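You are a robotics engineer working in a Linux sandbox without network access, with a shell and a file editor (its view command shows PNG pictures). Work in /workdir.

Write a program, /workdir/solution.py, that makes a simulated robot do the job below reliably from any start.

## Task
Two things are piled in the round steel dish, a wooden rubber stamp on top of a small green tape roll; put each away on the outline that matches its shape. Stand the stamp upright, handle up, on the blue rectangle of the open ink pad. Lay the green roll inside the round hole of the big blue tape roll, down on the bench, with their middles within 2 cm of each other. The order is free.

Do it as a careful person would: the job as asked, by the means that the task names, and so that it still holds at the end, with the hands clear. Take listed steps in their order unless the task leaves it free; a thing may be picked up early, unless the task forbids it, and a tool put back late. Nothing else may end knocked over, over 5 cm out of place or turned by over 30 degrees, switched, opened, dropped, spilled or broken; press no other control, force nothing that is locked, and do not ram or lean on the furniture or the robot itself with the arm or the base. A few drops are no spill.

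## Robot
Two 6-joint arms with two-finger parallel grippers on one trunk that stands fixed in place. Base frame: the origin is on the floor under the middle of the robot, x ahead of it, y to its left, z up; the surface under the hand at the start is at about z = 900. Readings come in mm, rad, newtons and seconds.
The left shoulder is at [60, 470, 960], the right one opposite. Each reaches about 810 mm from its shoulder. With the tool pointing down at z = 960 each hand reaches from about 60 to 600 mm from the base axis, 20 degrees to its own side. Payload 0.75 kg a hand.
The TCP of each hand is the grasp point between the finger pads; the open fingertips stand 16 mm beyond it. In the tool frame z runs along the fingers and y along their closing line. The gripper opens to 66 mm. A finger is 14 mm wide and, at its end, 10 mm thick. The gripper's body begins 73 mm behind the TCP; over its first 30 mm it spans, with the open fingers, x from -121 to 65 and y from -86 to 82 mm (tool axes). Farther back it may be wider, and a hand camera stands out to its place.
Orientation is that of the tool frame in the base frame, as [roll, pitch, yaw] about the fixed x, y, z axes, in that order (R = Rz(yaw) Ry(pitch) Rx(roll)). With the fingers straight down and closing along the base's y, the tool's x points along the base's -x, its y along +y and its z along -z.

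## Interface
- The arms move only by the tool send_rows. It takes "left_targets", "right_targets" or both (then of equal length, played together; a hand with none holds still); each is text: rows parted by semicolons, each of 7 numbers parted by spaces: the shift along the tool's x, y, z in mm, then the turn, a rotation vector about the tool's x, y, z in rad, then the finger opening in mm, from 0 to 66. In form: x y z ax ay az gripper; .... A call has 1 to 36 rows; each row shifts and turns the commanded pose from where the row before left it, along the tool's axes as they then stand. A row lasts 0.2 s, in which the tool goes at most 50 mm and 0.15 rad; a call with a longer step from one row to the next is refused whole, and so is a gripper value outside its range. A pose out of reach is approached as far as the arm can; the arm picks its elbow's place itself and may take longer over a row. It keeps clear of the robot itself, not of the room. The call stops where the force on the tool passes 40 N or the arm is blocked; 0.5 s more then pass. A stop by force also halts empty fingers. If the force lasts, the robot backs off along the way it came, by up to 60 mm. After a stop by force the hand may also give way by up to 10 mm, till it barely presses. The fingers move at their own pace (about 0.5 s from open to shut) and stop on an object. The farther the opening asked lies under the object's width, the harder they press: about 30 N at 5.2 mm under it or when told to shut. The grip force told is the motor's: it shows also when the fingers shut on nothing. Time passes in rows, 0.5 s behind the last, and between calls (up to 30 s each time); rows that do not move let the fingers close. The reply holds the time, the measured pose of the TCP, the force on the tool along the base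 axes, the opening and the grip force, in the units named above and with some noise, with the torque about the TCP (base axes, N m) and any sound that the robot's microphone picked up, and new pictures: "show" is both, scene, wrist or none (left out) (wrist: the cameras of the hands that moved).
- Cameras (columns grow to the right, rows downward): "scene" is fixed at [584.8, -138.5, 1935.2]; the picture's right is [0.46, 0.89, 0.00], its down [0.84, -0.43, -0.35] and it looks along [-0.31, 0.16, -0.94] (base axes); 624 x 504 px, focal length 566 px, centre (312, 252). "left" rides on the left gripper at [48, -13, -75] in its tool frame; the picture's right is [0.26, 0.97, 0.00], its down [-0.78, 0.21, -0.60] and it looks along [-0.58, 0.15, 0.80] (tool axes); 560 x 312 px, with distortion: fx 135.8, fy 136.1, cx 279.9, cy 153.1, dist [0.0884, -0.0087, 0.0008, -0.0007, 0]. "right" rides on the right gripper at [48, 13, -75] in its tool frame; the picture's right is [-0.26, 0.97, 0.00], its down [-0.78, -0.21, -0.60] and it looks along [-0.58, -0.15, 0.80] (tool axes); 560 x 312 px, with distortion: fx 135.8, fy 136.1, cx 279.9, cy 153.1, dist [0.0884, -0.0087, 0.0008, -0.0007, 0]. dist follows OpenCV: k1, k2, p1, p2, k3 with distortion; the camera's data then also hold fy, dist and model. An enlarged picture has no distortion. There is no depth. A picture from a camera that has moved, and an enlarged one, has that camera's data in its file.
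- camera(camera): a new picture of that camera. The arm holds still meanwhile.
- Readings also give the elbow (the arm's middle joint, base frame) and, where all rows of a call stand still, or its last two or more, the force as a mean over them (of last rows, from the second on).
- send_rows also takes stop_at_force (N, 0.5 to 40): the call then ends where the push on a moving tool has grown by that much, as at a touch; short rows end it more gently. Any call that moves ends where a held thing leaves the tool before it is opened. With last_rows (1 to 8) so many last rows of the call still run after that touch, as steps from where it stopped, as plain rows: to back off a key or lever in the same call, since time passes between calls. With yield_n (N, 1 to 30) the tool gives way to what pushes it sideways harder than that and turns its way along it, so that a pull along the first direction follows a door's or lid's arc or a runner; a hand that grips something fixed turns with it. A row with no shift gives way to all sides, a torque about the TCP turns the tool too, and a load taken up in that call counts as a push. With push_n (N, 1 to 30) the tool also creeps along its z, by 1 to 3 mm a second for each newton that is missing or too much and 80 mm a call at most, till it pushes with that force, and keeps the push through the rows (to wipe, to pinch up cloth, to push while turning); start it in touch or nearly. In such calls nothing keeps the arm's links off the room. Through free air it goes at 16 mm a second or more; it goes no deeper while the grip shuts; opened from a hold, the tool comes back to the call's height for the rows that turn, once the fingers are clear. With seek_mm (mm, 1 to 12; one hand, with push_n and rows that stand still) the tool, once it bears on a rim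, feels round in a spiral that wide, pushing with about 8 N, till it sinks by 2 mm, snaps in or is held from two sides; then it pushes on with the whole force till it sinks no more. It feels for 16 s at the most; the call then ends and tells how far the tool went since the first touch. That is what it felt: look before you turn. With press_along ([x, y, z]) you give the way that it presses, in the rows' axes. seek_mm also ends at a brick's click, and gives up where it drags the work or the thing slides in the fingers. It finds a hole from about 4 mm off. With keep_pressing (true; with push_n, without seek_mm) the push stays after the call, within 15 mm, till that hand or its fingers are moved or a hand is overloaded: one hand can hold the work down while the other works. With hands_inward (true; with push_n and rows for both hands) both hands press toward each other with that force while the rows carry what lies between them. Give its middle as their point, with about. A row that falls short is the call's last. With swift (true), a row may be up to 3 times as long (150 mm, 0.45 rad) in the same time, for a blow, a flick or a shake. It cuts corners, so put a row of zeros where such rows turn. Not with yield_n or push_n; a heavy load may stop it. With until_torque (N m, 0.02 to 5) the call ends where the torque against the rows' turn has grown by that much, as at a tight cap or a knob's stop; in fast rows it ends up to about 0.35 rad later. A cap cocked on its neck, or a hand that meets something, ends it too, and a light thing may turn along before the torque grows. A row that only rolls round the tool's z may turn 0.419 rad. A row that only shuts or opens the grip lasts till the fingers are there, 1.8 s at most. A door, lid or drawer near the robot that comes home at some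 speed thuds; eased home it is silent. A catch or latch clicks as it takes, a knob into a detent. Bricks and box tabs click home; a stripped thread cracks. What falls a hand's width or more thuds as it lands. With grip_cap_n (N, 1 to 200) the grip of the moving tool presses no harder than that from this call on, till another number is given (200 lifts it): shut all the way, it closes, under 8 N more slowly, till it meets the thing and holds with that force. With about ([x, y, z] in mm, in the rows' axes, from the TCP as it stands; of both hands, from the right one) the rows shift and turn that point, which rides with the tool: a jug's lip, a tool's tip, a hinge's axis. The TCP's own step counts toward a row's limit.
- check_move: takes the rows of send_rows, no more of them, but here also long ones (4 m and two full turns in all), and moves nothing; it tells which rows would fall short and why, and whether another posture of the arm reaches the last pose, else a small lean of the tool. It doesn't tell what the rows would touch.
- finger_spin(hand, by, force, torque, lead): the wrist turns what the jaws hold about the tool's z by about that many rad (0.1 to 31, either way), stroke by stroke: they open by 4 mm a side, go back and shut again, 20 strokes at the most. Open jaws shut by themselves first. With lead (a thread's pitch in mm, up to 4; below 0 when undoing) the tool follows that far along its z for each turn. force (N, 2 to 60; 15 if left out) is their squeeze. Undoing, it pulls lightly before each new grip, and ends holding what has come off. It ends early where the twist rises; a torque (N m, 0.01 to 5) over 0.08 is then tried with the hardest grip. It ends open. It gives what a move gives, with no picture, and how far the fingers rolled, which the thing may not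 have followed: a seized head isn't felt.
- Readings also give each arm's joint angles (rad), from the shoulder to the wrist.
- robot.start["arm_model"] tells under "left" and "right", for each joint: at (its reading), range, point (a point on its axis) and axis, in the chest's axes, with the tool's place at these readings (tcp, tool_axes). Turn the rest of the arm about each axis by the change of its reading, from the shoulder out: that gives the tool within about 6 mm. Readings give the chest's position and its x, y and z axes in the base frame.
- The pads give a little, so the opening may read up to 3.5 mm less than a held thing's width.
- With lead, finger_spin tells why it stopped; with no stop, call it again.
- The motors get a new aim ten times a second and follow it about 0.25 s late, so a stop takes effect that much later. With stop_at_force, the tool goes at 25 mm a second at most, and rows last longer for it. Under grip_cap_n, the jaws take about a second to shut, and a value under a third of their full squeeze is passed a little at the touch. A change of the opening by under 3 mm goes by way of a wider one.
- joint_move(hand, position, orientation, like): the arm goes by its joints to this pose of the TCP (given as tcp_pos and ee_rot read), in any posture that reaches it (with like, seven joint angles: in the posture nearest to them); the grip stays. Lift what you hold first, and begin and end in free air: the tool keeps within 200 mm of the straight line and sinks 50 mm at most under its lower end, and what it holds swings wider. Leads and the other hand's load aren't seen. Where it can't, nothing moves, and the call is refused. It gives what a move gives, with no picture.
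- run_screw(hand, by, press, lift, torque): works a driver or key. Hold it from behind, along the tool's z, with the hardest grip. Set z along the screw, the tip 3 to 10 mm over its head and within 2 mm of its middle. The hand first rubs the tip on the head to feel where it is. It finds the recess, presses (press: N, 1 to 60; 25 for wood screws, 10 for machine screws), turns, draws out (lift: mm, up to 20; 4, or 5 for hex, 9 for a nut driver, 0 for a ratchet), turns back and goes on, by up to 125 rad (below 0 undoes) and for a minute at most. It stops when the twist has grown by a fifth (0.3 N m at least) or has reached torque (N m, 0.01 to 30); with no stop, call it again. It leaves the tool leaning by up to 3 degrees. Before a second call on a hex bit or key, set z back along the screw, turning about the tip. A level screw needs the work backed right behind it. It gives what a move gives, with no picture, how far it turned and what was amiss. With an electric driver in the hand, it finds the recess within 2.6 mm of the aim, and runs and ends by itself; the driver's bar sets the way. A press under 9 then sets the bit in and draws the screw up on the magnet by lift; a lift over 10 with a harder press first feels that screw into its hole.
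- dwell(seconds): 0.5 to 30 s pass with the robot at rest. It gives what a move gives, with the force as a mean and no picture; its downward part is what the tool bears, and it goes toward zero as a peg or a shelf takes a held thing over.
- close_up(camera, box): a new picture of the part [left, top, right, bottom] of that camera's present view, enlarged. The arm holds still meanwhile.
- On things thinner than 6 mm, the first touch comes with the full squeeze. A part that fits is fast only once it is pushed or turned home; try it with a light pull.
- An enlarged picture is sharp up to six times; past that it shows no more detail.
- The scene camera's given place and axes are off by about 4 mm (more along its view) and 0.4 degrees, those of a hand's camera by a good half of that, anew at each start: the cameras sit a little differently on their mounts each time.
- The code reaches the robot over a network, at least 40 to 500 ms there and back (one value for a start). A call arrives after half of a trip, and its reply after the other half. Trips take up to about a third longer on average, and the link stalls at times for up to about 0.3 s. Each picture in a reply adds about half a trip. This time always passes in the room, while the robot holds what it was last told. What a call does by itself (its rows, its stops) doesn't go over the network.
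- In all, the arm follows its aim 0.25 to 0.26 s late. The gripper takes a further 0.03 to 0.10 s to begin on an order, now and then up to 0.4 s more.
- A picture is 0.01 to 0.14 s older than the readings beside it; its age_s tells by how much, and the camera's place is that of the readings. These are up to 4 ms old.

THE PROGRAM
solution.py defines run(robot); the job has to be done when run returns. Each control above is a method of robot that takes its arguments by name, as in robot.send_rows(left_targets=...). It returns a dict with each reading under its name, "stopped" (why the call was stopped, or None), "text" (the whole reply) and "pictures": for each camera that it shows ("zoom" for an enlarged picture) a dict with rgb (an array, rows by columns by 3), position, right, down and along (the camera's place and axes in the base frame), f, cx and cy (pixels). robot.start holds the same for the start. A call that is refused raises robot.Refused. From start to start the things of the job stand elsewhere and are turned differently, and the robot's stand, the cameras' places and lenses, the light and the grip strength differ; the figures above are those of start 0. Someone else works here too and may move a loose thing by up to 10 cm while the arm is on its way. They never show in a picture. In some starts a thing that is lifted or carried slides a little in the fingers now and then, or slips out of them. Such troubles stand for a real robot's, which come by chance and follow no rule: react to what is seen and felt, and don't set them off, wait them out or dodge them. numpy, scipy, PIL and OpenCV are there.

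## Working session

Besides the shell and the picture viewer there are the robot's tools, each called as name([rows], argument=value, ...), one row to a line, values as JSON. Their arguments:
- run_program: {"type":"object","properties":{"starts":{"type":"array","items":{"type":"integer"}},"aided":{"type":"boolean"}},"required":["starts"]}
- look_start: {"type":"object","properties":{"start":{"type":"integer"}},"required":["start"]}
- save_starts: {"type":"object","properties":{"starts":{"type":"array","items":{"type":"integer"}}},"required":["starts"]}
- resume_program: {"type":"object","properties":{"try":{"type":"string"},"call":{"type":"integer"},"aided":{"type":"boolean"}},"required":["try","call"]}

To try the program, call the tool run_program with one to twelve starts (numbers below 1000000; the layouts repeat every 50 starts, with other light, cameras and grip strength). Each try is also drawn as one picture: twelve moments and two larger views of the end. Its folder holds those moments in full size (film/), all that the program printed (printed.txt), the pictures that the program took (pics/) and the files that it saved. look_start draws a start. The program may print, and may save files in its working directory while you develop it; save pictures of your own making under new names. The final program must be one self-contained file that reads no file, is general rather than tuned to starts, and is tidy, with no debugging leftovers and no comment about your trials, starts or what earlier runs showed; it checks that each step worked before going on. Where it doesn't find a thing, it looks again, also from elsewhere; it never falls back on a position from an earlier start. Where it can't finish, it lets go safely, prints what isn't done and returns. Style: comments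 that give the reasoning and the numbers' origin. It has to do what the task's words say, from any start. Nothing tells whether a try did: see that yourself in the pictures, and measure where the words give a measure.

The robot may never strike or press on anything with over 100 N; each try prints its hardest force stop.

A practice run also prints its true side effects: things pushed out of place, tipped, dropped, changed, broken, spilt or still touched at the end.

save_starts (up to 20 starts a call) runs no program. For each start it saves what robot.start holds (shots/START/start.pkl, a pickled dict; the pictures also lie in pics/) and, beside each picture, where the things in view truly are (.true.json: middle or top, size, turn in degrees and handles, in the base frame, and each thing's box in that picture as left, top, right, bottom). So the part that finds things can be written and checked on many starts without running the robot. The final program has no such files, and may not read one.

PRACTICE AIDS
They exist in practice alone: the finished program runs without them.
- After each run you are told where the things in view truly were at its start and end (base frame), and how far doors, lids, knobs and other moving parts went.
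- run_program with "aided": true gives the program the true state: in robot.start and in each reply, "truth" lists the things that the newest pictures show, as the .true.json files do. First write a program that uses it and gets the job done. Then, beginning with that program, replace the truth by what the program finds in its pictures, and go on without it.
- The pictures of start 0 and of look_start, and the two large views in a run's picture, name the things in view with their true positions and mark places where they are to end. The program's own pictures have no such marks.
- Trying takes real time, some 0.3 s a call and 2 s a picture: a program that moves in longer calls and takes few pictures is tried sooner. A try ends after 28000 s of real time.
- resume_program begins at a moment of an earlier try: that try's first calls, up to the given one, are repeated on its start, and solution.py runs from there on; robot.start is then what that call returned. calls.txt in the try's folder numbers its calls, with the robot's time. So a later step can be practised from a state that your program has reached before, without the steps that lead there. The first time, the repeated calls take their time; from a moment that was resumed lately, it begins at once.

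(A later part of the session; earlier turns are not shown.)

```bash
cd /workdir; wc -l dev/p*.py; cat dev/p3_task.py
```

```text
  188 dev/p1_motion.py
  379 dev/p2_vision.py
  620 dev/p3_task.py
 1187 total


# ---------------------------------------------------------------------------------- planning

class Handle:
    """A point of a thing where the fingers can grip it, closing across its z axis, or else along
    it. facing is the range of the cosine between where they come from and that axis, or the side
    that the point is on. They come with the opening loose, are told the opening tight, and then
    read within widths if the grip is good."""

    def __init__(self, x, z, facing, loose, widths, tight=0, across=True):
        self.point, self.outward = np.array([x, 0.0, z]), np.array([np.sign(x), 0, 0]) if x else UP
        self.facing, self.across = facing, across
        self.loose, self.tight, self.widths = loose, tight, widths


class Chore:
    """One thing, its place, how the hand holds it, and how far the work on it has got."""

    def __init__(self, shape, home, side, handles, standoffs, hover, lean):
        self.shape, self.home, self.side, self.handles = shape, home, side, handles
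        self.standoffs = standoffs  # from how far back the grip is aimed, in turn
        self.hover = hover          # from how high the setting down is aimed
        self.lean = lean            # the tool's lean where reach leaves a choice
        self.misses = []            # handles and attitudes of the grips tried since it was last lifted
        self.tries, self.lifted, self.placed = 0, False, False


# The stamp is gripped across its knob (32 mm). If it has fallen where that cannot be done, its
# neck (14 mm) will do, or an end of its block (19 by 30 mm). The green roll leaves only 7 mm
# round it in the blue one, too little for a finger, so it is held by spreading the fingers in
# its hole, within 42 degrees of its axis. A lean of 0.3 keeps the gripper's motor over any cups.
def chores():
    handles = [Handle(0, 63, (-0.35, 1), loose=56, widths=(22, 36)),
               Handle(0, 35, (-0.35, 0.35), loose=34, widths=(8, 26))]
    for x in (22, -22):
        handles += [Handle(x, 9.5, (-0.5, 0.6), loose=38, widths=(11, 23), across=False),
                    Handle(x, 11, (0.6, 1), loose=52, widths=(22, 34))]
    hole = Handle(0, 9.5, (0.74, 1), loose=0.5, widths=(6, 22), tight=45)
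    return [Chore(STAMP, PAD, "right", handles, standoffs=(110, 55), hover=25, lean=0.1),
            Chore(GREEN, BLUE, "left", [hole], standoffs=(130, 70, 38), hover=38, lean=0.3)]


# A carried thing's underside clears the dish by what the arm errs (10 mm) and a slide (15 mm).
CARRY = DISH_RIM + 25
# Cups, 108 mm high, stand at the back of the bench, often outside the scene camera's picture.
CLUTTER, BACK = BENCH + 115, 490.0
# The underside of the gripper's body, in the tool frame: a rail across a narrow motor and camera.
BODY = np.array([[x, y, -73] for x in np.linspace(-121, 65, 20) for y in (-86, -58, -30, 0, 30, 56, 82)
                 if abs(x) < 40 or abs(y) <= 30])


def hand_points(width):
    """Points on the gripper's body and along the fingers' edges, in the tool frame."""
    points = [BODY]
    for sign in (1, -1):
        tip, middle, root = finger_corners(width, sign).reshape(3, 4, 3)
        points += [*np.linspace(tip, middle, 6), *np.linspace(middle, root, 4)]
    return np.vstack(points)


def overhang(p, R):
    """How much farther than the fingers the gripper's body reaches in among the cups."""
    points = p + BODY @ R.T
    return max(0, points[points[:, 2] < CLUTTER, 0].max(initial=0) - max(BACK, p[0]))


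def crowding(p, R):
    """The cost of the gripper's body coming near cups, or near low things, 30 mm high."""
    return overhang(p, R) / 40 + max(0, BENCH + 30 - p[2] - (BODY @ R[2]).min()) / 8


def clears(points, dish, berth, ground):
    """Whether points of the hand stay off the bench, and by a berth off the dish's wall. If the
    ground under a thing seems to be below the bench, the arm reads that much too low."""
    wall = np.abs(apart(points, dish) - DISH_RADIUS) < berth
    return (points[:, 2] + max(0, BENCH - ground) > np.where(wall, DISH_RIM + 2, BENCH - 3)).all()


def ground_under(thing):
    return thing.p[2] + min(0, (thing.shape.points @ thing.R[2]).min())


def grip_point(thing, handle, along):
    """Where the TCP belongs when the fingers come along this direction."""
    point, cosine = thing.p + thing.R @ handle.point, along @ thing.R[:, 2]
    if thing.shape is GREEN:
        # The fingers cross the roll's axis 2.5 mm before its middle. Their tips, 16 mm past the
        # TCP, go 6.5 mm deeper, which is 5.5 mm short of the far face.
        return point - 2.5 * np.sign(cosine) * thing.R[:, 2] - (16 - 6.5 / abs(cosine)) * along
    # The handle sits 7 mm behind the TCP, so that it can slide some way before it is lost, unless
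    # it lies so low that the fingertips, 14 mm wide, would come within 3 mm of the ground.
    room = point[2] - ground_under(thing) - 3 - 7 * np.linalg.norm(along * FLAT)
    return point + min(7, room / -along[2] - 16) * along


class Load:
    """A held thing's pose in the frame of a tool at p, R. Of a roll's two faces, the one toward
    the hand counts as its top."""

    def __init__(self, thing, handle, p, R):
        self.shape, self.handle = thing.shape, handle
        self.R = R.T @ thing.R
        if self.shape is GREEN and self.R[2, 2] > 0:
            self.R = self.R @ rot_y(np.pi)
        self.pivot = R.T @ (thing.p + thing.R @ handle.point - p)
        self.p = self.pivot - self.R @ handle.point

    def raised(self, p, R):
        """The TCP at p, raised to carrying height. The stamp hangs 63 mm below its knob."""
        hang = 63 if self.shape is STAMP else 9.5 + 31 * np.sin(tip_of(R @ self.R))
        return p * FLAT + (CARRY + hang - R[2] @ self.pivot) * UP


class Goal:
    """A spot to set a thing down on, the attitudes allowed there with a cost for each, and the
    thing that marks the spot, if there is one."""

    def __init__(self, spot, attitudes, mark=None):
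        self.spot, self.attitudes, self.mark = spot, attitudes, mark


ANY_YAW = all_round(np.eye(3), 0, 24)


def goal_on(mark):
    if mark.shape is BLUE:
        return Goal(mark.p, ANY_YAW, mark)
    # Turned by 0.15 rad, the stamp still has 9 mm to spare on every side of the blue.
    yaw = heading_of(mark.R[:, 0])
    return Goal(mark.p, [(rot_z(yaw + half + off), 4 * abs(off))
                         for half in (0, np.pi) for off in (0, -0.15, 0.15)], mark)


def goal_lying(spot, R):
    """Lay a stamp of attitude R down with its knob 2.1 rad off the right arm's line of reach; so
    that arm can stand it up almost anywhere. On a short side of its block it rests with its knob
    0.33 rad down."""
    tip = np.pi / 2 + 0.33 * abs(np.cos(heading_of(R[2])))
    lying = rot_y(tip - tip_of(R)) @ rot_z(-heading_of(R[:, 2])) @ R
    radial = heading_of(spot - SHOULDER["right"])
    return Goal(spot, [(rot_z(radial + way + off) @ lying, 2 * abs(off))
                       for way in (2.1, -2.1) for off in (0, -0.3, 0.3)])


def stance(side, load, goal, start, dish, strict):
    """The best tool pose that sets a load down on a goal, coming from the pose start: its cost,
    p and R, with an infinite cost if there is none. Plans are strict, so as to keep two things in
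    hand for the deed: some of the joints' range, and setting the load down tipped by 0.15 rad,
    from where it settles by itself."""
    least, tips = (0.06, [0]) if strict else (-0.04, [0, -0.15, 0.15])
    best, hand = (np.inf, None, None), hand_points(load.handle.loose)
    for tip, (there, cost) in product(tips, goal.attitudes):
        R = there @ load.R.T @ rot_y(tip)
        swing = angle_between(start[1], R)
        cost += 20 * abs(tip) + 0.3 * swing + (0 if strict else 3 * min(swing, 0.2))  # no dithering
        if cost >= best[0]:
            continue
        p = load.shape.resting(goal.spot, R @ load.R) - R @ load.p
        if strict and not goal.mark and overhang(p, R) > 0:
            continue  # another spot will do
        room = min(margin(side, p, R), margin(side, load.raised(p, R), R))
        cost += crowding(p, R) + 3 * max(0, 0.15 - room)
        way = path(side, *start, load.raised(p, R), R, 100)
        limit = max(BACK - 40, p[0] + 30, start[0][0] + 30)  # a load must not swing in among the cups
        if (room > least and cost < best[0] and clears(p + hand @ R.T, dish, 6, goal.spot[2])
                and all(margin(side, q, S) > least - 0.1 and q[0] < limit for q, S in way)):
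            best = cost, p, R
    return best


def grips(side, chore, thing, handle, dish, berth, daring):
    """All the ways in which an arm can grip a thing and lift it, the best first: their cost, the
    tool's pose after the lift, and the load. The fingers close level, across the thing's axis."""
    found, hand, axis = [], hand_points(handle.loose), thing.R[:, 2]
    radial = heading_of(thing.p - SHOULDER[side])
    upright = tip_of(thing.R) < 0.3
    for aside in np.radians(np.arange(-40, 41, 10) if upright else np.arange(-180, 180, 10)):
        for lean in np.radians(np.arange(5, 46, 2) if upright else np.arange(-40, 61, 5)):
            R = attitude(radial + aside, lean)
            skew = abs(R[:, 1] @ axis) if handle.across else np.linalg.norm(R[:, 1] @ thing.R[:, :2])
            facing = -R[:, 2] @ thing.R @ handle.outward
            if thing.shape is GREEN:
                facing = abs(facing)  # either face will do
            if skew > 0.3 or not handle.facing[0] <= facing <= handle.facing[1]:
                continue
            p = grip_point(thing, handle, R[:, 2])
            if overhang(p, R) > daring:
                continue
            load = Load(thing, handle, p, R)
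            room = min(margin(side, q, R) for q in (p, load.raised(p, R), p - chore.standoffs[0] * R[:, 2]))
            if room > 0.05 and clears(p + hand @ R.T, dish, berth, ground_under(thing)):
                cost = (4 * abs(lean - chore.lean * upright) + 0.5 * abs(aside) + 3 * skew
                        + 3 * max(0, 0.15 - room) + (0 if upright else crowding(p, R))
                        + 2 * sum(h is handle and angle_between(R, S) < 0.2 for h, S in chore.misses))
                found.append((cost, (load.raised(p, R), R), load))
    return sorted(found, key=lambda grip: grip[0])


def best_grip(side, options, goals, dish):
    """The tool's attitude that serves best for the first goal within reach, and that goal."""
    for goal in goals:
        best, least = None, np.inf
        for cost, lifted, load in options:
            if cost >= least:
                break
            cost += stance(side, load, goal, lifted, dish, strict=True)[0]
            if cost < least:
                best, least = (lifted[1], goal), cost
        if best:
            return best
    return None


def is_home(view, shape, mark):
    """Whether a close view shows a thing properly at its place."""
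    if shape is GREEN:
        view.hide(mark)
    cov = covariance(8, 2, np.radians(5), np.radians(10), 0)
    thing = max((refine(view, Estimate(shape, mark.p + mark.R @ [x, 0, 0], mark.R, cov, mark.tilt))
                 for x in (0, -10, 10)), key=lambda fit: fit.score)
    p, R = mark.R.T @ (thing.p - mark.p), mark.R.T @ thing.R
    if thing.score < 0.55 or tip_of(R) > np.radians(8):
        return False
    if shape is GREEN:
        # The hole leaves 7 mm of play. A roll caught on its edge would be tipped by 24 degrees.
        return np.hypot(*p[:2]) < 12
    return (np.abs(p + slab(31, 15, 0) @ R.T)[:, :2] < (48, 29)).all()  # the ink's flat top


# ------------------------------------------------------------------------------------ acting

# Grades of belief in a fit: no other place needs checking, no other camera, worth a close look.
CERTAIN, LIKELY, DOUBTFUL = 0.2, 0.07, -0.12


class Job:
    def __init__(self, robot):
        self.robot = robot
        self.arms = {side: Arm(robot, side) for side in SHOULDER}
        for arm in self.arms.values():
            self.calibrate(arm, robot.start["pictures"][arm.side])
        self.bench = View(robot.start["pictures"]["scene"])  # the scene with the arms out of it
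        self.dish = None
        self.seen = {}     # where each shape was last known to be
        self.mirages = []  # shapes and places that a close look did not bear out

    # Looking

    def calibrate(self, arm, picture):
        """The fingers' places in the picture tell how the camera sits on its mount, which
        differs by about 2 mm and a quarter of a degree."""
        cov = covariance(2.3, 2.3, np.radians(0.25), np.radians(0.25), 0)
        fingers = refine(View(picture), Estimate(finger_outlines(arm.side, arm.width), arm.p, arm.R, cov))
        if fingers.score > 0.5:
            arm.mount = arm.R.T @ (arm.p - fingers.p)

    def near_view(self, arm):
        """The picture that came with the arm's last move. From so near, the fingers and the
        picture's edge often hide half of a thing."""
        picture = arm.reply["pictures"][arm.side]
        if arm.mount is None and arm.width > 60:
            self.calibrate(arm, picture)
        return View(picture, arm, enough=0.45)

    def whole_view(self, arm=None):
        """A new picture of an arm's camera, or else of the scene camera."""
        camera = arm.side if arm else "scene"
        return View(self.robot.camera(camera=camera)["pictures"][camera], arm)

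    def zoom(self, whole, p, arm):
        """An enlarged picture of at least 100 mm all round a point."""
        ring = whole.pixels(p + circle(100, 0), whole.tilt)
        half = whole.size / 2 * min(1, np.ptp(ring, axis=0).max() / whole.size[1])
        centre = np.clip(whole.pixels(p, whole.tilt), half, whole.size - half)
        box = [int(v) for v in (*(centre - half), *(centre + half))]
        reply = self.robot.close_up(camera=arm.side if arm else "scene", box=box)
        return View(reply["pictures"]["zoom"], arm)

    def belief(self, fit):
        """A fit's score beyond its shape's trust. It counts for less at a place that has misled
        before, and farther off than a push (100 mm) or a fall would take the thing."""
        misled = sum(shape is fit.shape and apart(p, fit.p) < 40 for shape, p in self.mirages)
        strayed = ramp(apart(fit.p, self.seen.get(fit.shape, fit.p)), 150, 300)
        return fit.score - fit.shape.trust - 0.15 * misled - 0.2 * strayed

    def survey(self, shape, arm=None):
        """Check enlarged where a thing was last seen, then the likely places in a camera's whole
        view, until one leaves no doubt. Give the fits with their views."""
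        whole, found = self.whole_view(arm), []

        def places():
            if shape in self.seen:
                yield self.seen[shape] * FLAT + (shape.floor + shape.middle[2]) * UP
            yield from (fit.middle() for fit in search(whole, shape, WORK_AREA) if fit.score > 0.3)

        for place in places():
< truncated lines 303-326 >
...r hand, spot in lookouts:
            if any(self.belief(fit) > LIKELY for fit in fits):
                break
            self.look_down(self.arms[hand], spot)
            fits += [fit for arm in (self.arms[hand], None) for fit, _ in self.survey(shape, arm)]
        return self.choose(shape, fits)

    def choose(self, shape, fits):
        best = max(fits, key=self.belief, default=None)
        if best is None or self.belief(best) < DOUBTFUL:
            raise Setback(f"the {shape.name} is nowhere to be seen")
        self.seen[shape] = best.middle()
        return best

    def see_load(self, arm):
        """Measure how the load sits. It is centred between the fingers, but may have slid along
        them, and may have swung round the line that joins them. Give the view without it."""
        view, load, best = self.near_view(arm), arm.load, None
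        spread = np.array([4, 1.5, 5, *np.radians([4, 10, 6])])  # in the tool's axes
        for swing in np.radians([0, -20, 20, -40, 40, -60, 60, -80, 80]):
            R = arm.R @ rot_y(swing) @ load.R
            lever = R @ load.handle.point
            mix = np.block([[arm.R, np.cross(lever, arm.R.T).T], [np.zeros((3, 3)), arm.R]])
            cov = covariance(0, 0, 0, 0, 0)
            cov[:6, :6] = mix @ np.diag(spread**2) @ mix.T
            fit = refine(view, Estimate(load.shape, arm.p + arm.R @ load.pivot - lever, R, cov))
            if best is None or fit.score > best.score + 0.1:
                best = fit
            if best.score > 0.7:
                break
        if best.score > 0.45:
            arm.load = Load(best, load.handle, arm.p, arm.R)
        view.hide(best)
        return view

    def check(self, chore):
        """Whether a thing that was set down at its place is properly there. What the scene
        camera cannot confirm, since an arm or a rim may be in its way, the hand's camera may."""
        for arm in (None, self.arms[chore.side]) if chore.placed else ():
            if arm:
                with suppress(Setback):
                    self.look_down(arm, self.seen[chore.home])
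            if any(self.belief(mark) > DOUBTFUL and is_home(view, chore.shape, mark)
                   for mark, view in self.survey(chore.home, arm)):
                return True
        return False

    # Moving

    def go(self, arm, p, R, **options):
        if not arm.move(p, R, **options):
            raise Setback(f"the {arm.side} arm fell short: {arm.reply['stopped'] or 'out of reach'}")

    def creep(self, arm, p, R, way, start, end):
        """Go from p + start * way to p + end * way in 4 mm steps until something is in the way,
        and tell how far the tool got. Friction drowns the force readings, so a touch is told by
        the tool trailing 5 mm, which is about 11 N."""
        lag = 2.0
        for depth in np.linspace(start, end, int(np.ceil((end - start) / 4)) + 1):
            self.go(arm, p + depth * way, R, step=12, learn=False)
            behind = depth - (arm.p - p) @ way
            lag = min(lag, max(behind, -1.0))
            if behind - lag > 5:
                break
        return (arm.p - p) @ way

    def holds(self, arm):
        """Whether a load keeps the fingers from the opening that they were told."""
        return arm.load is not None and abs(arm.width - arm.opening) > 5

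    def check_hold(self, arm):
        if not self.holds(arm):
            raise Setback("what was held is no longer in the fingers")

    def carry(self, arm, p, R, step):
        """Move with a load, make sure that it is still there, and look how it sits."""
        try:
            self.go(arm, p, R, step=step, show="wrist")
        finally:
            self.seen[arm.load.shape] = arm.p  # a move ends where the load is lost
        self.check_hold(arm)
        return self.see_load(arm)

    def rise(self, arm):
        """Bring a load that is low back to carrying height."""
        top = arm.load.raised(arm.p, arm.R)
        if top[2] > arm.p[2] + 10:
            self.go(arm, top, arm.R, step=12)

    def withdraw(self, arm):
        """Back out along the fingers, then go up to above everything on the bench."""
        if arm.p[2] < CLUTTER + 15:
            arm.move(arm.p - 40 * arm.R[:, 2], arm.R, step=10)
            arm.move(arm.p + max(10, CLUTTER + 30 - arm.p[2]) * UP, arm.R)

    def park(self, but=None):
        """Hands high and off to their sides, out of the other's and the scene camera's way."""
        for arm in self.arms.values():
            p = np.array([250, 450 * np.sign(SHOULDER[arm.side][1]), 1150])
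            if arm is not but and np.linalg.norm(arm.p - p) > 30:
                self.withdraw(arm)
                for _ in range(2):
                    if arm.move(p, attitude(0, 0), step=40, opening=66):
                        break

    # Handling

    def spots(self, chore, near):
        """A few free places on the bench: roomy, handy for the thing's own arm, and near by."""
        spots, room = free_spots(self.bench)
        cost = (np.abs(apart(spots, SHOULDER[chore.side]) - 430) / 100 + apart(spots, near) / 200
                + np.maximum(0, 80 - room) / 15 + np.maximum(0, spots[:, 0] - 420) / 50)
        chosen = []
        for spot in spots[np.argsort(cost)]:
            if len(chosen) < 8 and all(apart(spot, other) > 50 for other in chosen):
                chosen.append(spot)
        return chosen

    def plan(self, chore, thing, mark):
        """Choose the arm, the handle, the tool's attitude and the goal. What cannot go straight
        to its place is first set down upright on the free bench, by either arm; a fallen stamp
        that points the wrong way even for that is first laid down pointing the right way."""
        sides = sorted(self.arms, key=lambda side: side != chore.side)
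        spots = self.spots(chore, thing.p)
        choices = [(side, [Goal(spot, ANY_YAW) for spot in spots]) for side in sides]
        if chore.shape is GREEN or tip_of(thing.R) < 0.5:
            choices.insert(0, (chore.side, [goal_on(mark)]))
        else:
            choices += [(side, [goal_lying(spot, thing.R) for spot in spots]) for side in sides]
        handles = sorted(chore.handles, key=lambda handle: sum(h is handle for h, _ in chore.misses))
        # Seen from a fallen thing, the dish's place is only good to 14 mm. If there is no room for
        # that, or for keeping out from among the cups, a closer shave is better than giving up.
        risks = [(14, 0), (6, 25), (6, 50), (0, 90)]
        if tip_of(thing.R) < 0.3:
            handles, risks = chore.handles[:1], [(6, np.inf)]
        for risk in risks:
            for handle, (side, goals) in product(handles, choices):
                found = best_grip(side, grips(side, chore, thing, handle, self.dish, *risk), goals, self.dish)
                if found:
                    return self.arms[side], handle, *found
        self.mirages.append((chore.shape, thing.p))
        raise Setback(f"the {chore.shape.name} cannot be reached")

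    def aim(self, chore, thing, mark):
        """Close in on a thing by looks from nearer and nearer, until two agree within 5 mm.
        Give the plan and the thing's last estimate."""
        stage, last_stage, earlier = 0, len(chore.standoffs) - 1, chore.misses
        for _ in range(10):
            if stage == 0:
                if not chore.lifted:
                    self.dish = thing.p  # shiny steel is hard to see, but the thing lies in it
                chore.misses = earlier
                arm, handle, R, goal = self.plan(chore, thing, mark)
                chore.misses = earlier + [(handle, R)]  # a miss, until the thing is lifted
                axis, along = thing.R[:, 2], R[:, 2]
                self.park(but=arm)
            expected = grip_point(thing, handle, along)
            back = expected - chore.standoffs[stage] * along
            if stage == 0 and back[2] < CLUTTER and apart(back, arm.p) > 60:
                self.go(arm, back + (CLUTTER + 30 - back[2]) * UP, R, opening=66)
            self.go(arm, back, R, opening=66, show="wrist")
            last, thing = thing, follow(self.near_view(arm), thing, stage == 0)
            if thing is None:
                self.mirages.append((chore.shape, last.p))
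                raise Setback(f"the {chore.shape.name} is not where it was seen")
            arm.tilt, self.seen[chore.shape] = thing.tilt, thing.middle()
            along = arm.tilt @ R[:, 2]
            p = grip_point(thing, handle, along)
            jump = np.linalg.norm(p - expected)
            room = margin(arm.side, Load(thing, handle, p, R).raised(p, R), R)
            if jump > 25 or room < 0 or abs(axis @ thing.R[:, 2]) < 0.95:
                stage = 0  # it is not where or how the plan has it
            elif stage == last_stage and jump < 5:
                return arm, handle, R, goal, thing
            else:
                stage = min(stage + 1, last_stage)
        raise Setback(f"the {chore.shape.name} does not keep its place")

    def pick(self, arm, chore, thing, handle, p, R):
        """Grip a thing with the tool at p, R, and lift it."""
        along = arm.tilt @ R[:, 2]
        arm.grip(handle.loose)
        self.go(arm, p - 22 * along, R, step=12)
        # Fingers that land on the roll instead of in its hole stop 13 mm short.
        if self.creep(arm, p, R, along, -12, 0) < -8:
            raise Setback(f"the fingers did not get down to the {chore.shape.name}")
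        arm.load = Load(thing, handle, arm.p, arm.tilt @ arm.R)
        arm.grip(handle.tight)
        if not handle.widths[0] < arm.width < handle.widths[1]:
            self.release(arm)
            raise Setback(f"the fingers did not grip the {chore.shape.name} well")
        chore.lifted, chore.placed, chore.misses = True, False, []
        self.carry(arm, arm.load.raised(arm.p, R), R, 12)

    def place(self, arm, chore, goal):
        """Carry the load to a goal, line it up by a look from high and at least one from low,
        and set it down."""
        start, stage, arm.tilt = (arm.load.raised(arm.p, arm.R), arm.R), 0, np.eye(3)
        for _ in range(10):
            _, p, R = stance(arm.side, arm.load, goal, (arm.p, arm.tilt @ arm.R), self.dish, strict=False)
            if p is None:
                raise Setback(f"the {chore.shape.name} cannot be set down as it sits in the fingers")
            rise, R = arm.load.raised(p, R)[2] - p[2], arm.tilt.T @ R
            if stage >= 2 and apart(p, arm.p) < 4 and angle_between(R, arm.R) < 0.07:
                # A mark's height is seen to about 6 mm; the bare bench's has the arm's errors.
                leeway = 11 if goal.mark else 22
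                reached = self.creep(arm, p, R, -UP, 8 - chore.hover, leeway + 1)
                self.check_hold(arm)
                if reached > -leeway:
                    self.release(arm)
                    chore.placed = goal.mark is not None
                    return
                self.go(arm, arm.p + 20 * UP, R, step=12)  # it met something too early
            if stage == 0:
                self.rise(arm)
                # The hand stands back a little, or its leaning camera would miss the mark.
                over = p + rise * (UP - (0.8 if goal.mark else 0) * R[:, 2] * FLAT)
            else:
                over = p + chore.hover * UP
            view = self.carry(arm, over, R, 20)
            stage += 1
            if goal.mark:
                mark = follow(view, goal.mark, stage == 1)
                if mark is None or apart(mark.p, goal.spot) > 25:
                    stage = 0
                if mark is None:  # go back, out of the scene camera's way, and let that find it
                    self.rise(arm)
                    self.carry(arm, *start, 20)
                    self.bench = self.whole_view()
                    mark = self.choose(chore.home, [fit for fit, _ in self.survey(chore.home)])
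                goal, arm.tilt, self.seen[chore.home] = goal_on(mark), mark.tilt, mark.p
        raise Setback(f"the {chore.shape.name} could not be lined up with its place")

    def release(self, arm):
        arm.move(arm.p, arm.R, learn=False)  # ease off, or the hand would jump on letting go
        arm.grip(arm.load.handle.loose)
        arm.load = None
        self.withdraw(arm)

    def set_aside(self, arm, chore, source):
        """Free the hand of a load that cannot go where it was meant to: set it down on the free
        bench, or else put it back at the tool pose that it came from."""
        spots = self.spots(chore, arm.p)
        goals = [Goal(spot, ANY_YAW) for spot in spots]
        if chore.shape is STAMP:
            goals += [goal_lying(spot, arm.R @ arm.load.R) for spot in spots]
        for goal in goals:
            with suppress(Setback):
                self.check_hold(arm)
                self.place(arm, chore, goal)
        if self.holds(arm):
            with suppress(Setback):
                self.rise(arm)
                self.carry(arm, arm.load.raised(*source), source[1], 20)
            with suppress(Setback):  # down until it touches, wherever the hand has got to
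                self.creep(arm, arm.p, arm.R, -UP, 0, arm.p[2] - BENCH)
            self.release(arm)

    def attempt(self, chore):
        """Move a thing once: to its place, or to where it can be gripped better."""
        self.park()
        self.bench = self.whole_view()
        if self.dish is not None:
            self.seen.setdefault(chore.shape, self.dish)  # both things start in the dish
        mark = self.locate(chore.home, chore.side)
        thing = self.locate(chore.shape, chore.side)
        if chore.shape is GREEN and apart(self.seen.get(STAMP, thing.p), thing.p) < 45:
            raise Setback("the stamp is still on the green roll")
        arm, handle, R, goal, thing = self.aim(chore, thing, mark)
        source = grip_point(thing, handle, arm.tilt @ R[:, 2]), R
        try:
            self.pick(arm, chore, thing, handle, *source)
            self.place(arm, chore, goal)
        finally:
            if self.holds(arm):
                self.set_aside(arm, chore, source)
            arm.load = None


TRIES = 12  # for each thing; getting a fallen stamp onto its feet and to its place can take three


def run(robot):
    job, todo = Job(robot), chores()
    while True:
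        job.park()
        undone = [chore for chore in todo if not job.check(chore)]
        chore = next((chore for chore in undone if chore.tries < TRIES), None)
        if chore is None:
            break
        chore.tries += 1
        try:
            job.attempt(chore)
        except (Setback, robot.Refused) as setback:
            print(f"Setback: {setback}.")
    job.park()
    for chore in undone:
        print(f"Not done: the {chore.shape.name} is not at its place, the {chore.home.name}.")
    if not undone:
        print("Done: the stamp stands on the ink pad and the green roll lies in the blue roll.")
```

```bash
cd /workdir; cat dev/p1_motion.py
```

```text
"""Stand the rubber stamp on the ink pad and lay the green roll inside the blue roll.

Every round starts from what the cameras show: find the first thing that is not at its place,
pick it up, carry it and set it down. The scene camera gives places to about a centimetre. The
hand's own camera does the last stretch, since the arm's errors cancel in what it sees. A slip
or a thing that somebody moved needs no plan of its own: the next round finds things anew.

Lengths are in mm and angles in rad, in the base frame unless said otherwise.
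"""
from contextlib import suppress
from itertools import product

import cv2
import numpy as np
from scipy import ndimage
from scipy.spatial.transform import Rotation


class Setback(Exception):
    """A step did not work out; the hand lets go safely and the next round starts afresh."""


# ---------------------------------------------------------------------------------- geometry

UP = np.array([0.0, 0.0, 1.0])
FLAT = np.array([1.0, 1.0, 0.0])


def turn(vector):
    return Rotation.from_rotvec(vector).as_matrix()


def rotvec(matrix):
    return Rotation.from_matrix(matrix).as_rotvec()


def rot_z(a):
    c, s = np.cos(a), np.sin(a)
    return np.array([[c, -s, 0], [s, c, 0], [0, 0, 1.0]])


def rot_y(a):
    c, s = np.cos(a), np.sin(a)
    return np.array([[c, 0, s], [0, 1.0, 0], [-s, 0, c]])


def attitude(heading, lean):
    """Tool axes with the fingers down, closing level, their tips leant toward the heading."""
    return rot_z(heading) @ rot_y(np.pi - lean)


def heading_of(v):
    return np.arctan2(v[1], v[0])


def tip_of(R):
    """Angle between a thing's own z axis and the vertical."""
    return np.arccos(np.clip(R[2, 2], -1, 1))


def angle_between(R, S):
    return np.arccos(np.clip((np.trace(R.T @ S) - 1) / 2, -1, 1))


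def apart(p, q):
    """Level distance."""
    return np.linalg.norm((p - q) * FLAT, axis=-1)


def ramp(value, low, high):
    return np.clip((value - low) / (high - low), 0, 1)


# -------------------------------------------------------------------------------------- arms

# Link lengths as in robot.start["arm_model"]; the upper arm is bent by 59.5 mm over 300 mm.
SHOULDER = {"left": np.array([60, 470, 960.0]), "right": np.array([60, -470, 960.0])}
UPPER_ARM, UPPER_BEND, FOREARM, HAND = np.hypot(59.5, 300), np.arctan2(59.5, 300), 300.0, 199.8
# Measured on the arm: how far friction leaves each joint behind its command, and the mean
# extra command that holds it against gravity.
SLACK = np.array([0.0036, 0.019, 0.0095, 0.0034, 0.0055, 0.0034])
SAG = np.array([0, -0.009, -0.006, 0, 0.003, 0])


def forward(side, q):
    upper = rot_z(q[0]) @ rot_y(q[1])
    fore = upper @ rot_y(q[2])
    tool = fore @ rot_z(q[3]) @ rot_y(q[4]) @ rot_z(q[5])
    return SHOULDER[side] + upper @ [59.5, 0, 300] + FOREARM * fore[:, 2] + HAND * tool[:, 2], tool


def inverse(side, p, R):
    """Joint angles of the elbow-up posture; the three wrist axes meet in one point."""
    w = p - HAND * R[:, 2] - SHOULDER[side]
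    bend = np.arccos(np.clip((w @ w - UPPER_ARM**2 - FOREARM**2) / (2 * UPPER_ARM * FOREARM), -1, 1))
    waist = heading_of(w)
    shoulder = (np.arctan2(np.hypot(w[0], w[1]), w[2]) - UPPER_BEND
                - np.arctan2(FOREARM * np.sin(bend), UPPER_ARM + FOREARM * np.cos(bend)))
    M = (rot_z(waist) @ rot_y(shoulder + bend + UPPER_BEND)).T @ R
    return np.array([waist, shoulder, bend + UPPER_BEND,
                     heading_of(M[:, 2]), tip_of(M), np.arctan2(M[2, 1], -M[2, 0])])


def margin(side, p, R):
    """Room left to the nearest joint limit, or to a straight elbow or wrist; below 0: none."""
    q = inverse(side, p, R)
    return min(q[2] - 0.6, 2.5 - q[2], 2.12 - q[4], q[4] - 0.4, 1.15 - q[1],
               1.3 - abs(q[3]), 2.8 - abs(q[5]))


def path(side, p0, R0, p1, R1, step):
    """Poses on the way. Seen from above the wrist goes straight, which keeps them within reach,
    while the TCP's height changes evenly. The tool swings about the vertical the way its last
    joint can follow, which keeps a held thing level."""
    change = inverse(side, p1, R1) - inverse(side, p0, R0)
    yaw = change[0] - change[5]
    rest = rotvec(R0.T @ rot_z(-yaw) @ R1)
    wrist0, wrist1 = p0 - HAND * R0[:, 2] * FLAT, p1 - HAND * R1[:, 2] * FLAT
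    swing = np.linalg.norm(yaw * UP + R0 @ rest)
    count = int(np.clip(np.ceil(max(np.linalg.norm(p1 - p0) / step, swing / 0.12)), 1, 30))
    for k in np.arange(1, count + 1) / count:
        R = rot_z(k * yaw) @ R0 @ turn(k * rest)
        yield wrist0 + k * (wrist1 - wrist0) + HAND * R[:, 2] * FLAT, R


class Arm:
    """Brings the tool's *read* pose to a goal. Rows shift the commanded pose, which the soft
    joints trail, so the command is tracked here and led by each joint's slack and sag."""

    def __init__(self, robot, side):
        self.robot, self.side, self.opening = robot, side, 66.0
        self.mount = None      # the camera's true place less its given one, in tool axes
        self.tilt = np.eye(3)  # turns the read tool axes into the true ones, as last seen
        self.load = None       # how the thing that it has gripped sits in the fingers
        self.read(robot.start)
        self.rebase(SAG)

    def read(self, reply):
        self.reply = reply
        self.p = np.array(reply[self.side + "_tcp_pos"], float)
        self.R = Rotation.from_euler("xyz", reply[self.side + "_ee_rot"]).as_matrix()
        self.q = inverse(self.side, self.p, self.R)
        self.width = reply[self.side + "_width"]

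    def rebase(self, lead):
        """Take the command to lie this far ahead of the joints' readings."""
        self.aim = forward(self.side, self.q + lead)
        self.offset, self.play = SAG.copy(), np.zeros(6)

    def move(self, p, R, step=30.0, opening=None, learn=True, show="none"):
        """Go to a pose by so many mm a row; tell whether the arm got through. In touch with
        something, learn must be off, or the lag would be taken for sag and pressed against."""
        if opening is not None:
            self.opening = opening
        rows, q, play, (at, axes) = [], self.q, self.play, self.aim
        for pose in path(self.side, self.p, self.R, p, R, step):
            ahead = inverse(self.side, *pose)
            # A joint takes up its whole slack within the first 0.002 rad of a new direction.
            play = np.clip(play + (ahead - q) * SLACK / 0.002, -SLACK, SLACK)
            to, to_axes = forward(self.side, ahead + self.offset + play)
            shift, twist = axes.T @ (to - at), rotvec(axes.T @ to_axes)
            # One row may go 50 mm and 0.15 rad, and one call may have 36 rows.
            parts = int(max(np.linalg.norm(shift) / 49, np.linalg.norm(twist) / 0.149)) + 1
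            for i in range(parts):
                rows.append([*(turn(-twist * i / parts) @ shift / parts), *(twist / parts)])
            q, at, axes = ahead, to, to_axes
        for first in range(0, len(rows), 36):
            if not self.send(rows[first:first + 36], show):
                return False
        self.aim, self.play = (at, axes), play
        if learn:
            self.offset += 0.6 * (q - self.q)
        return True

    def grip(self, opening):
        self.opening = opening
        self.send([[0] * 6], "none")

    def send(self, rows, show):
        text = "; ".join(" ".join(f"{v:.5f}" for v in (*row, self.opening)) for row in rows)
        try:
            self.read(self.robot.send_rows(**{self.side + "_targets": text}, show=show))
        except self.robot.Refused:
            return False
        if self.reply["stopped"] or "out of reach" in self.reply["text"]:
            self.rebase(0)  # a stop sets the command to the measured pose
            return False
        return True
```

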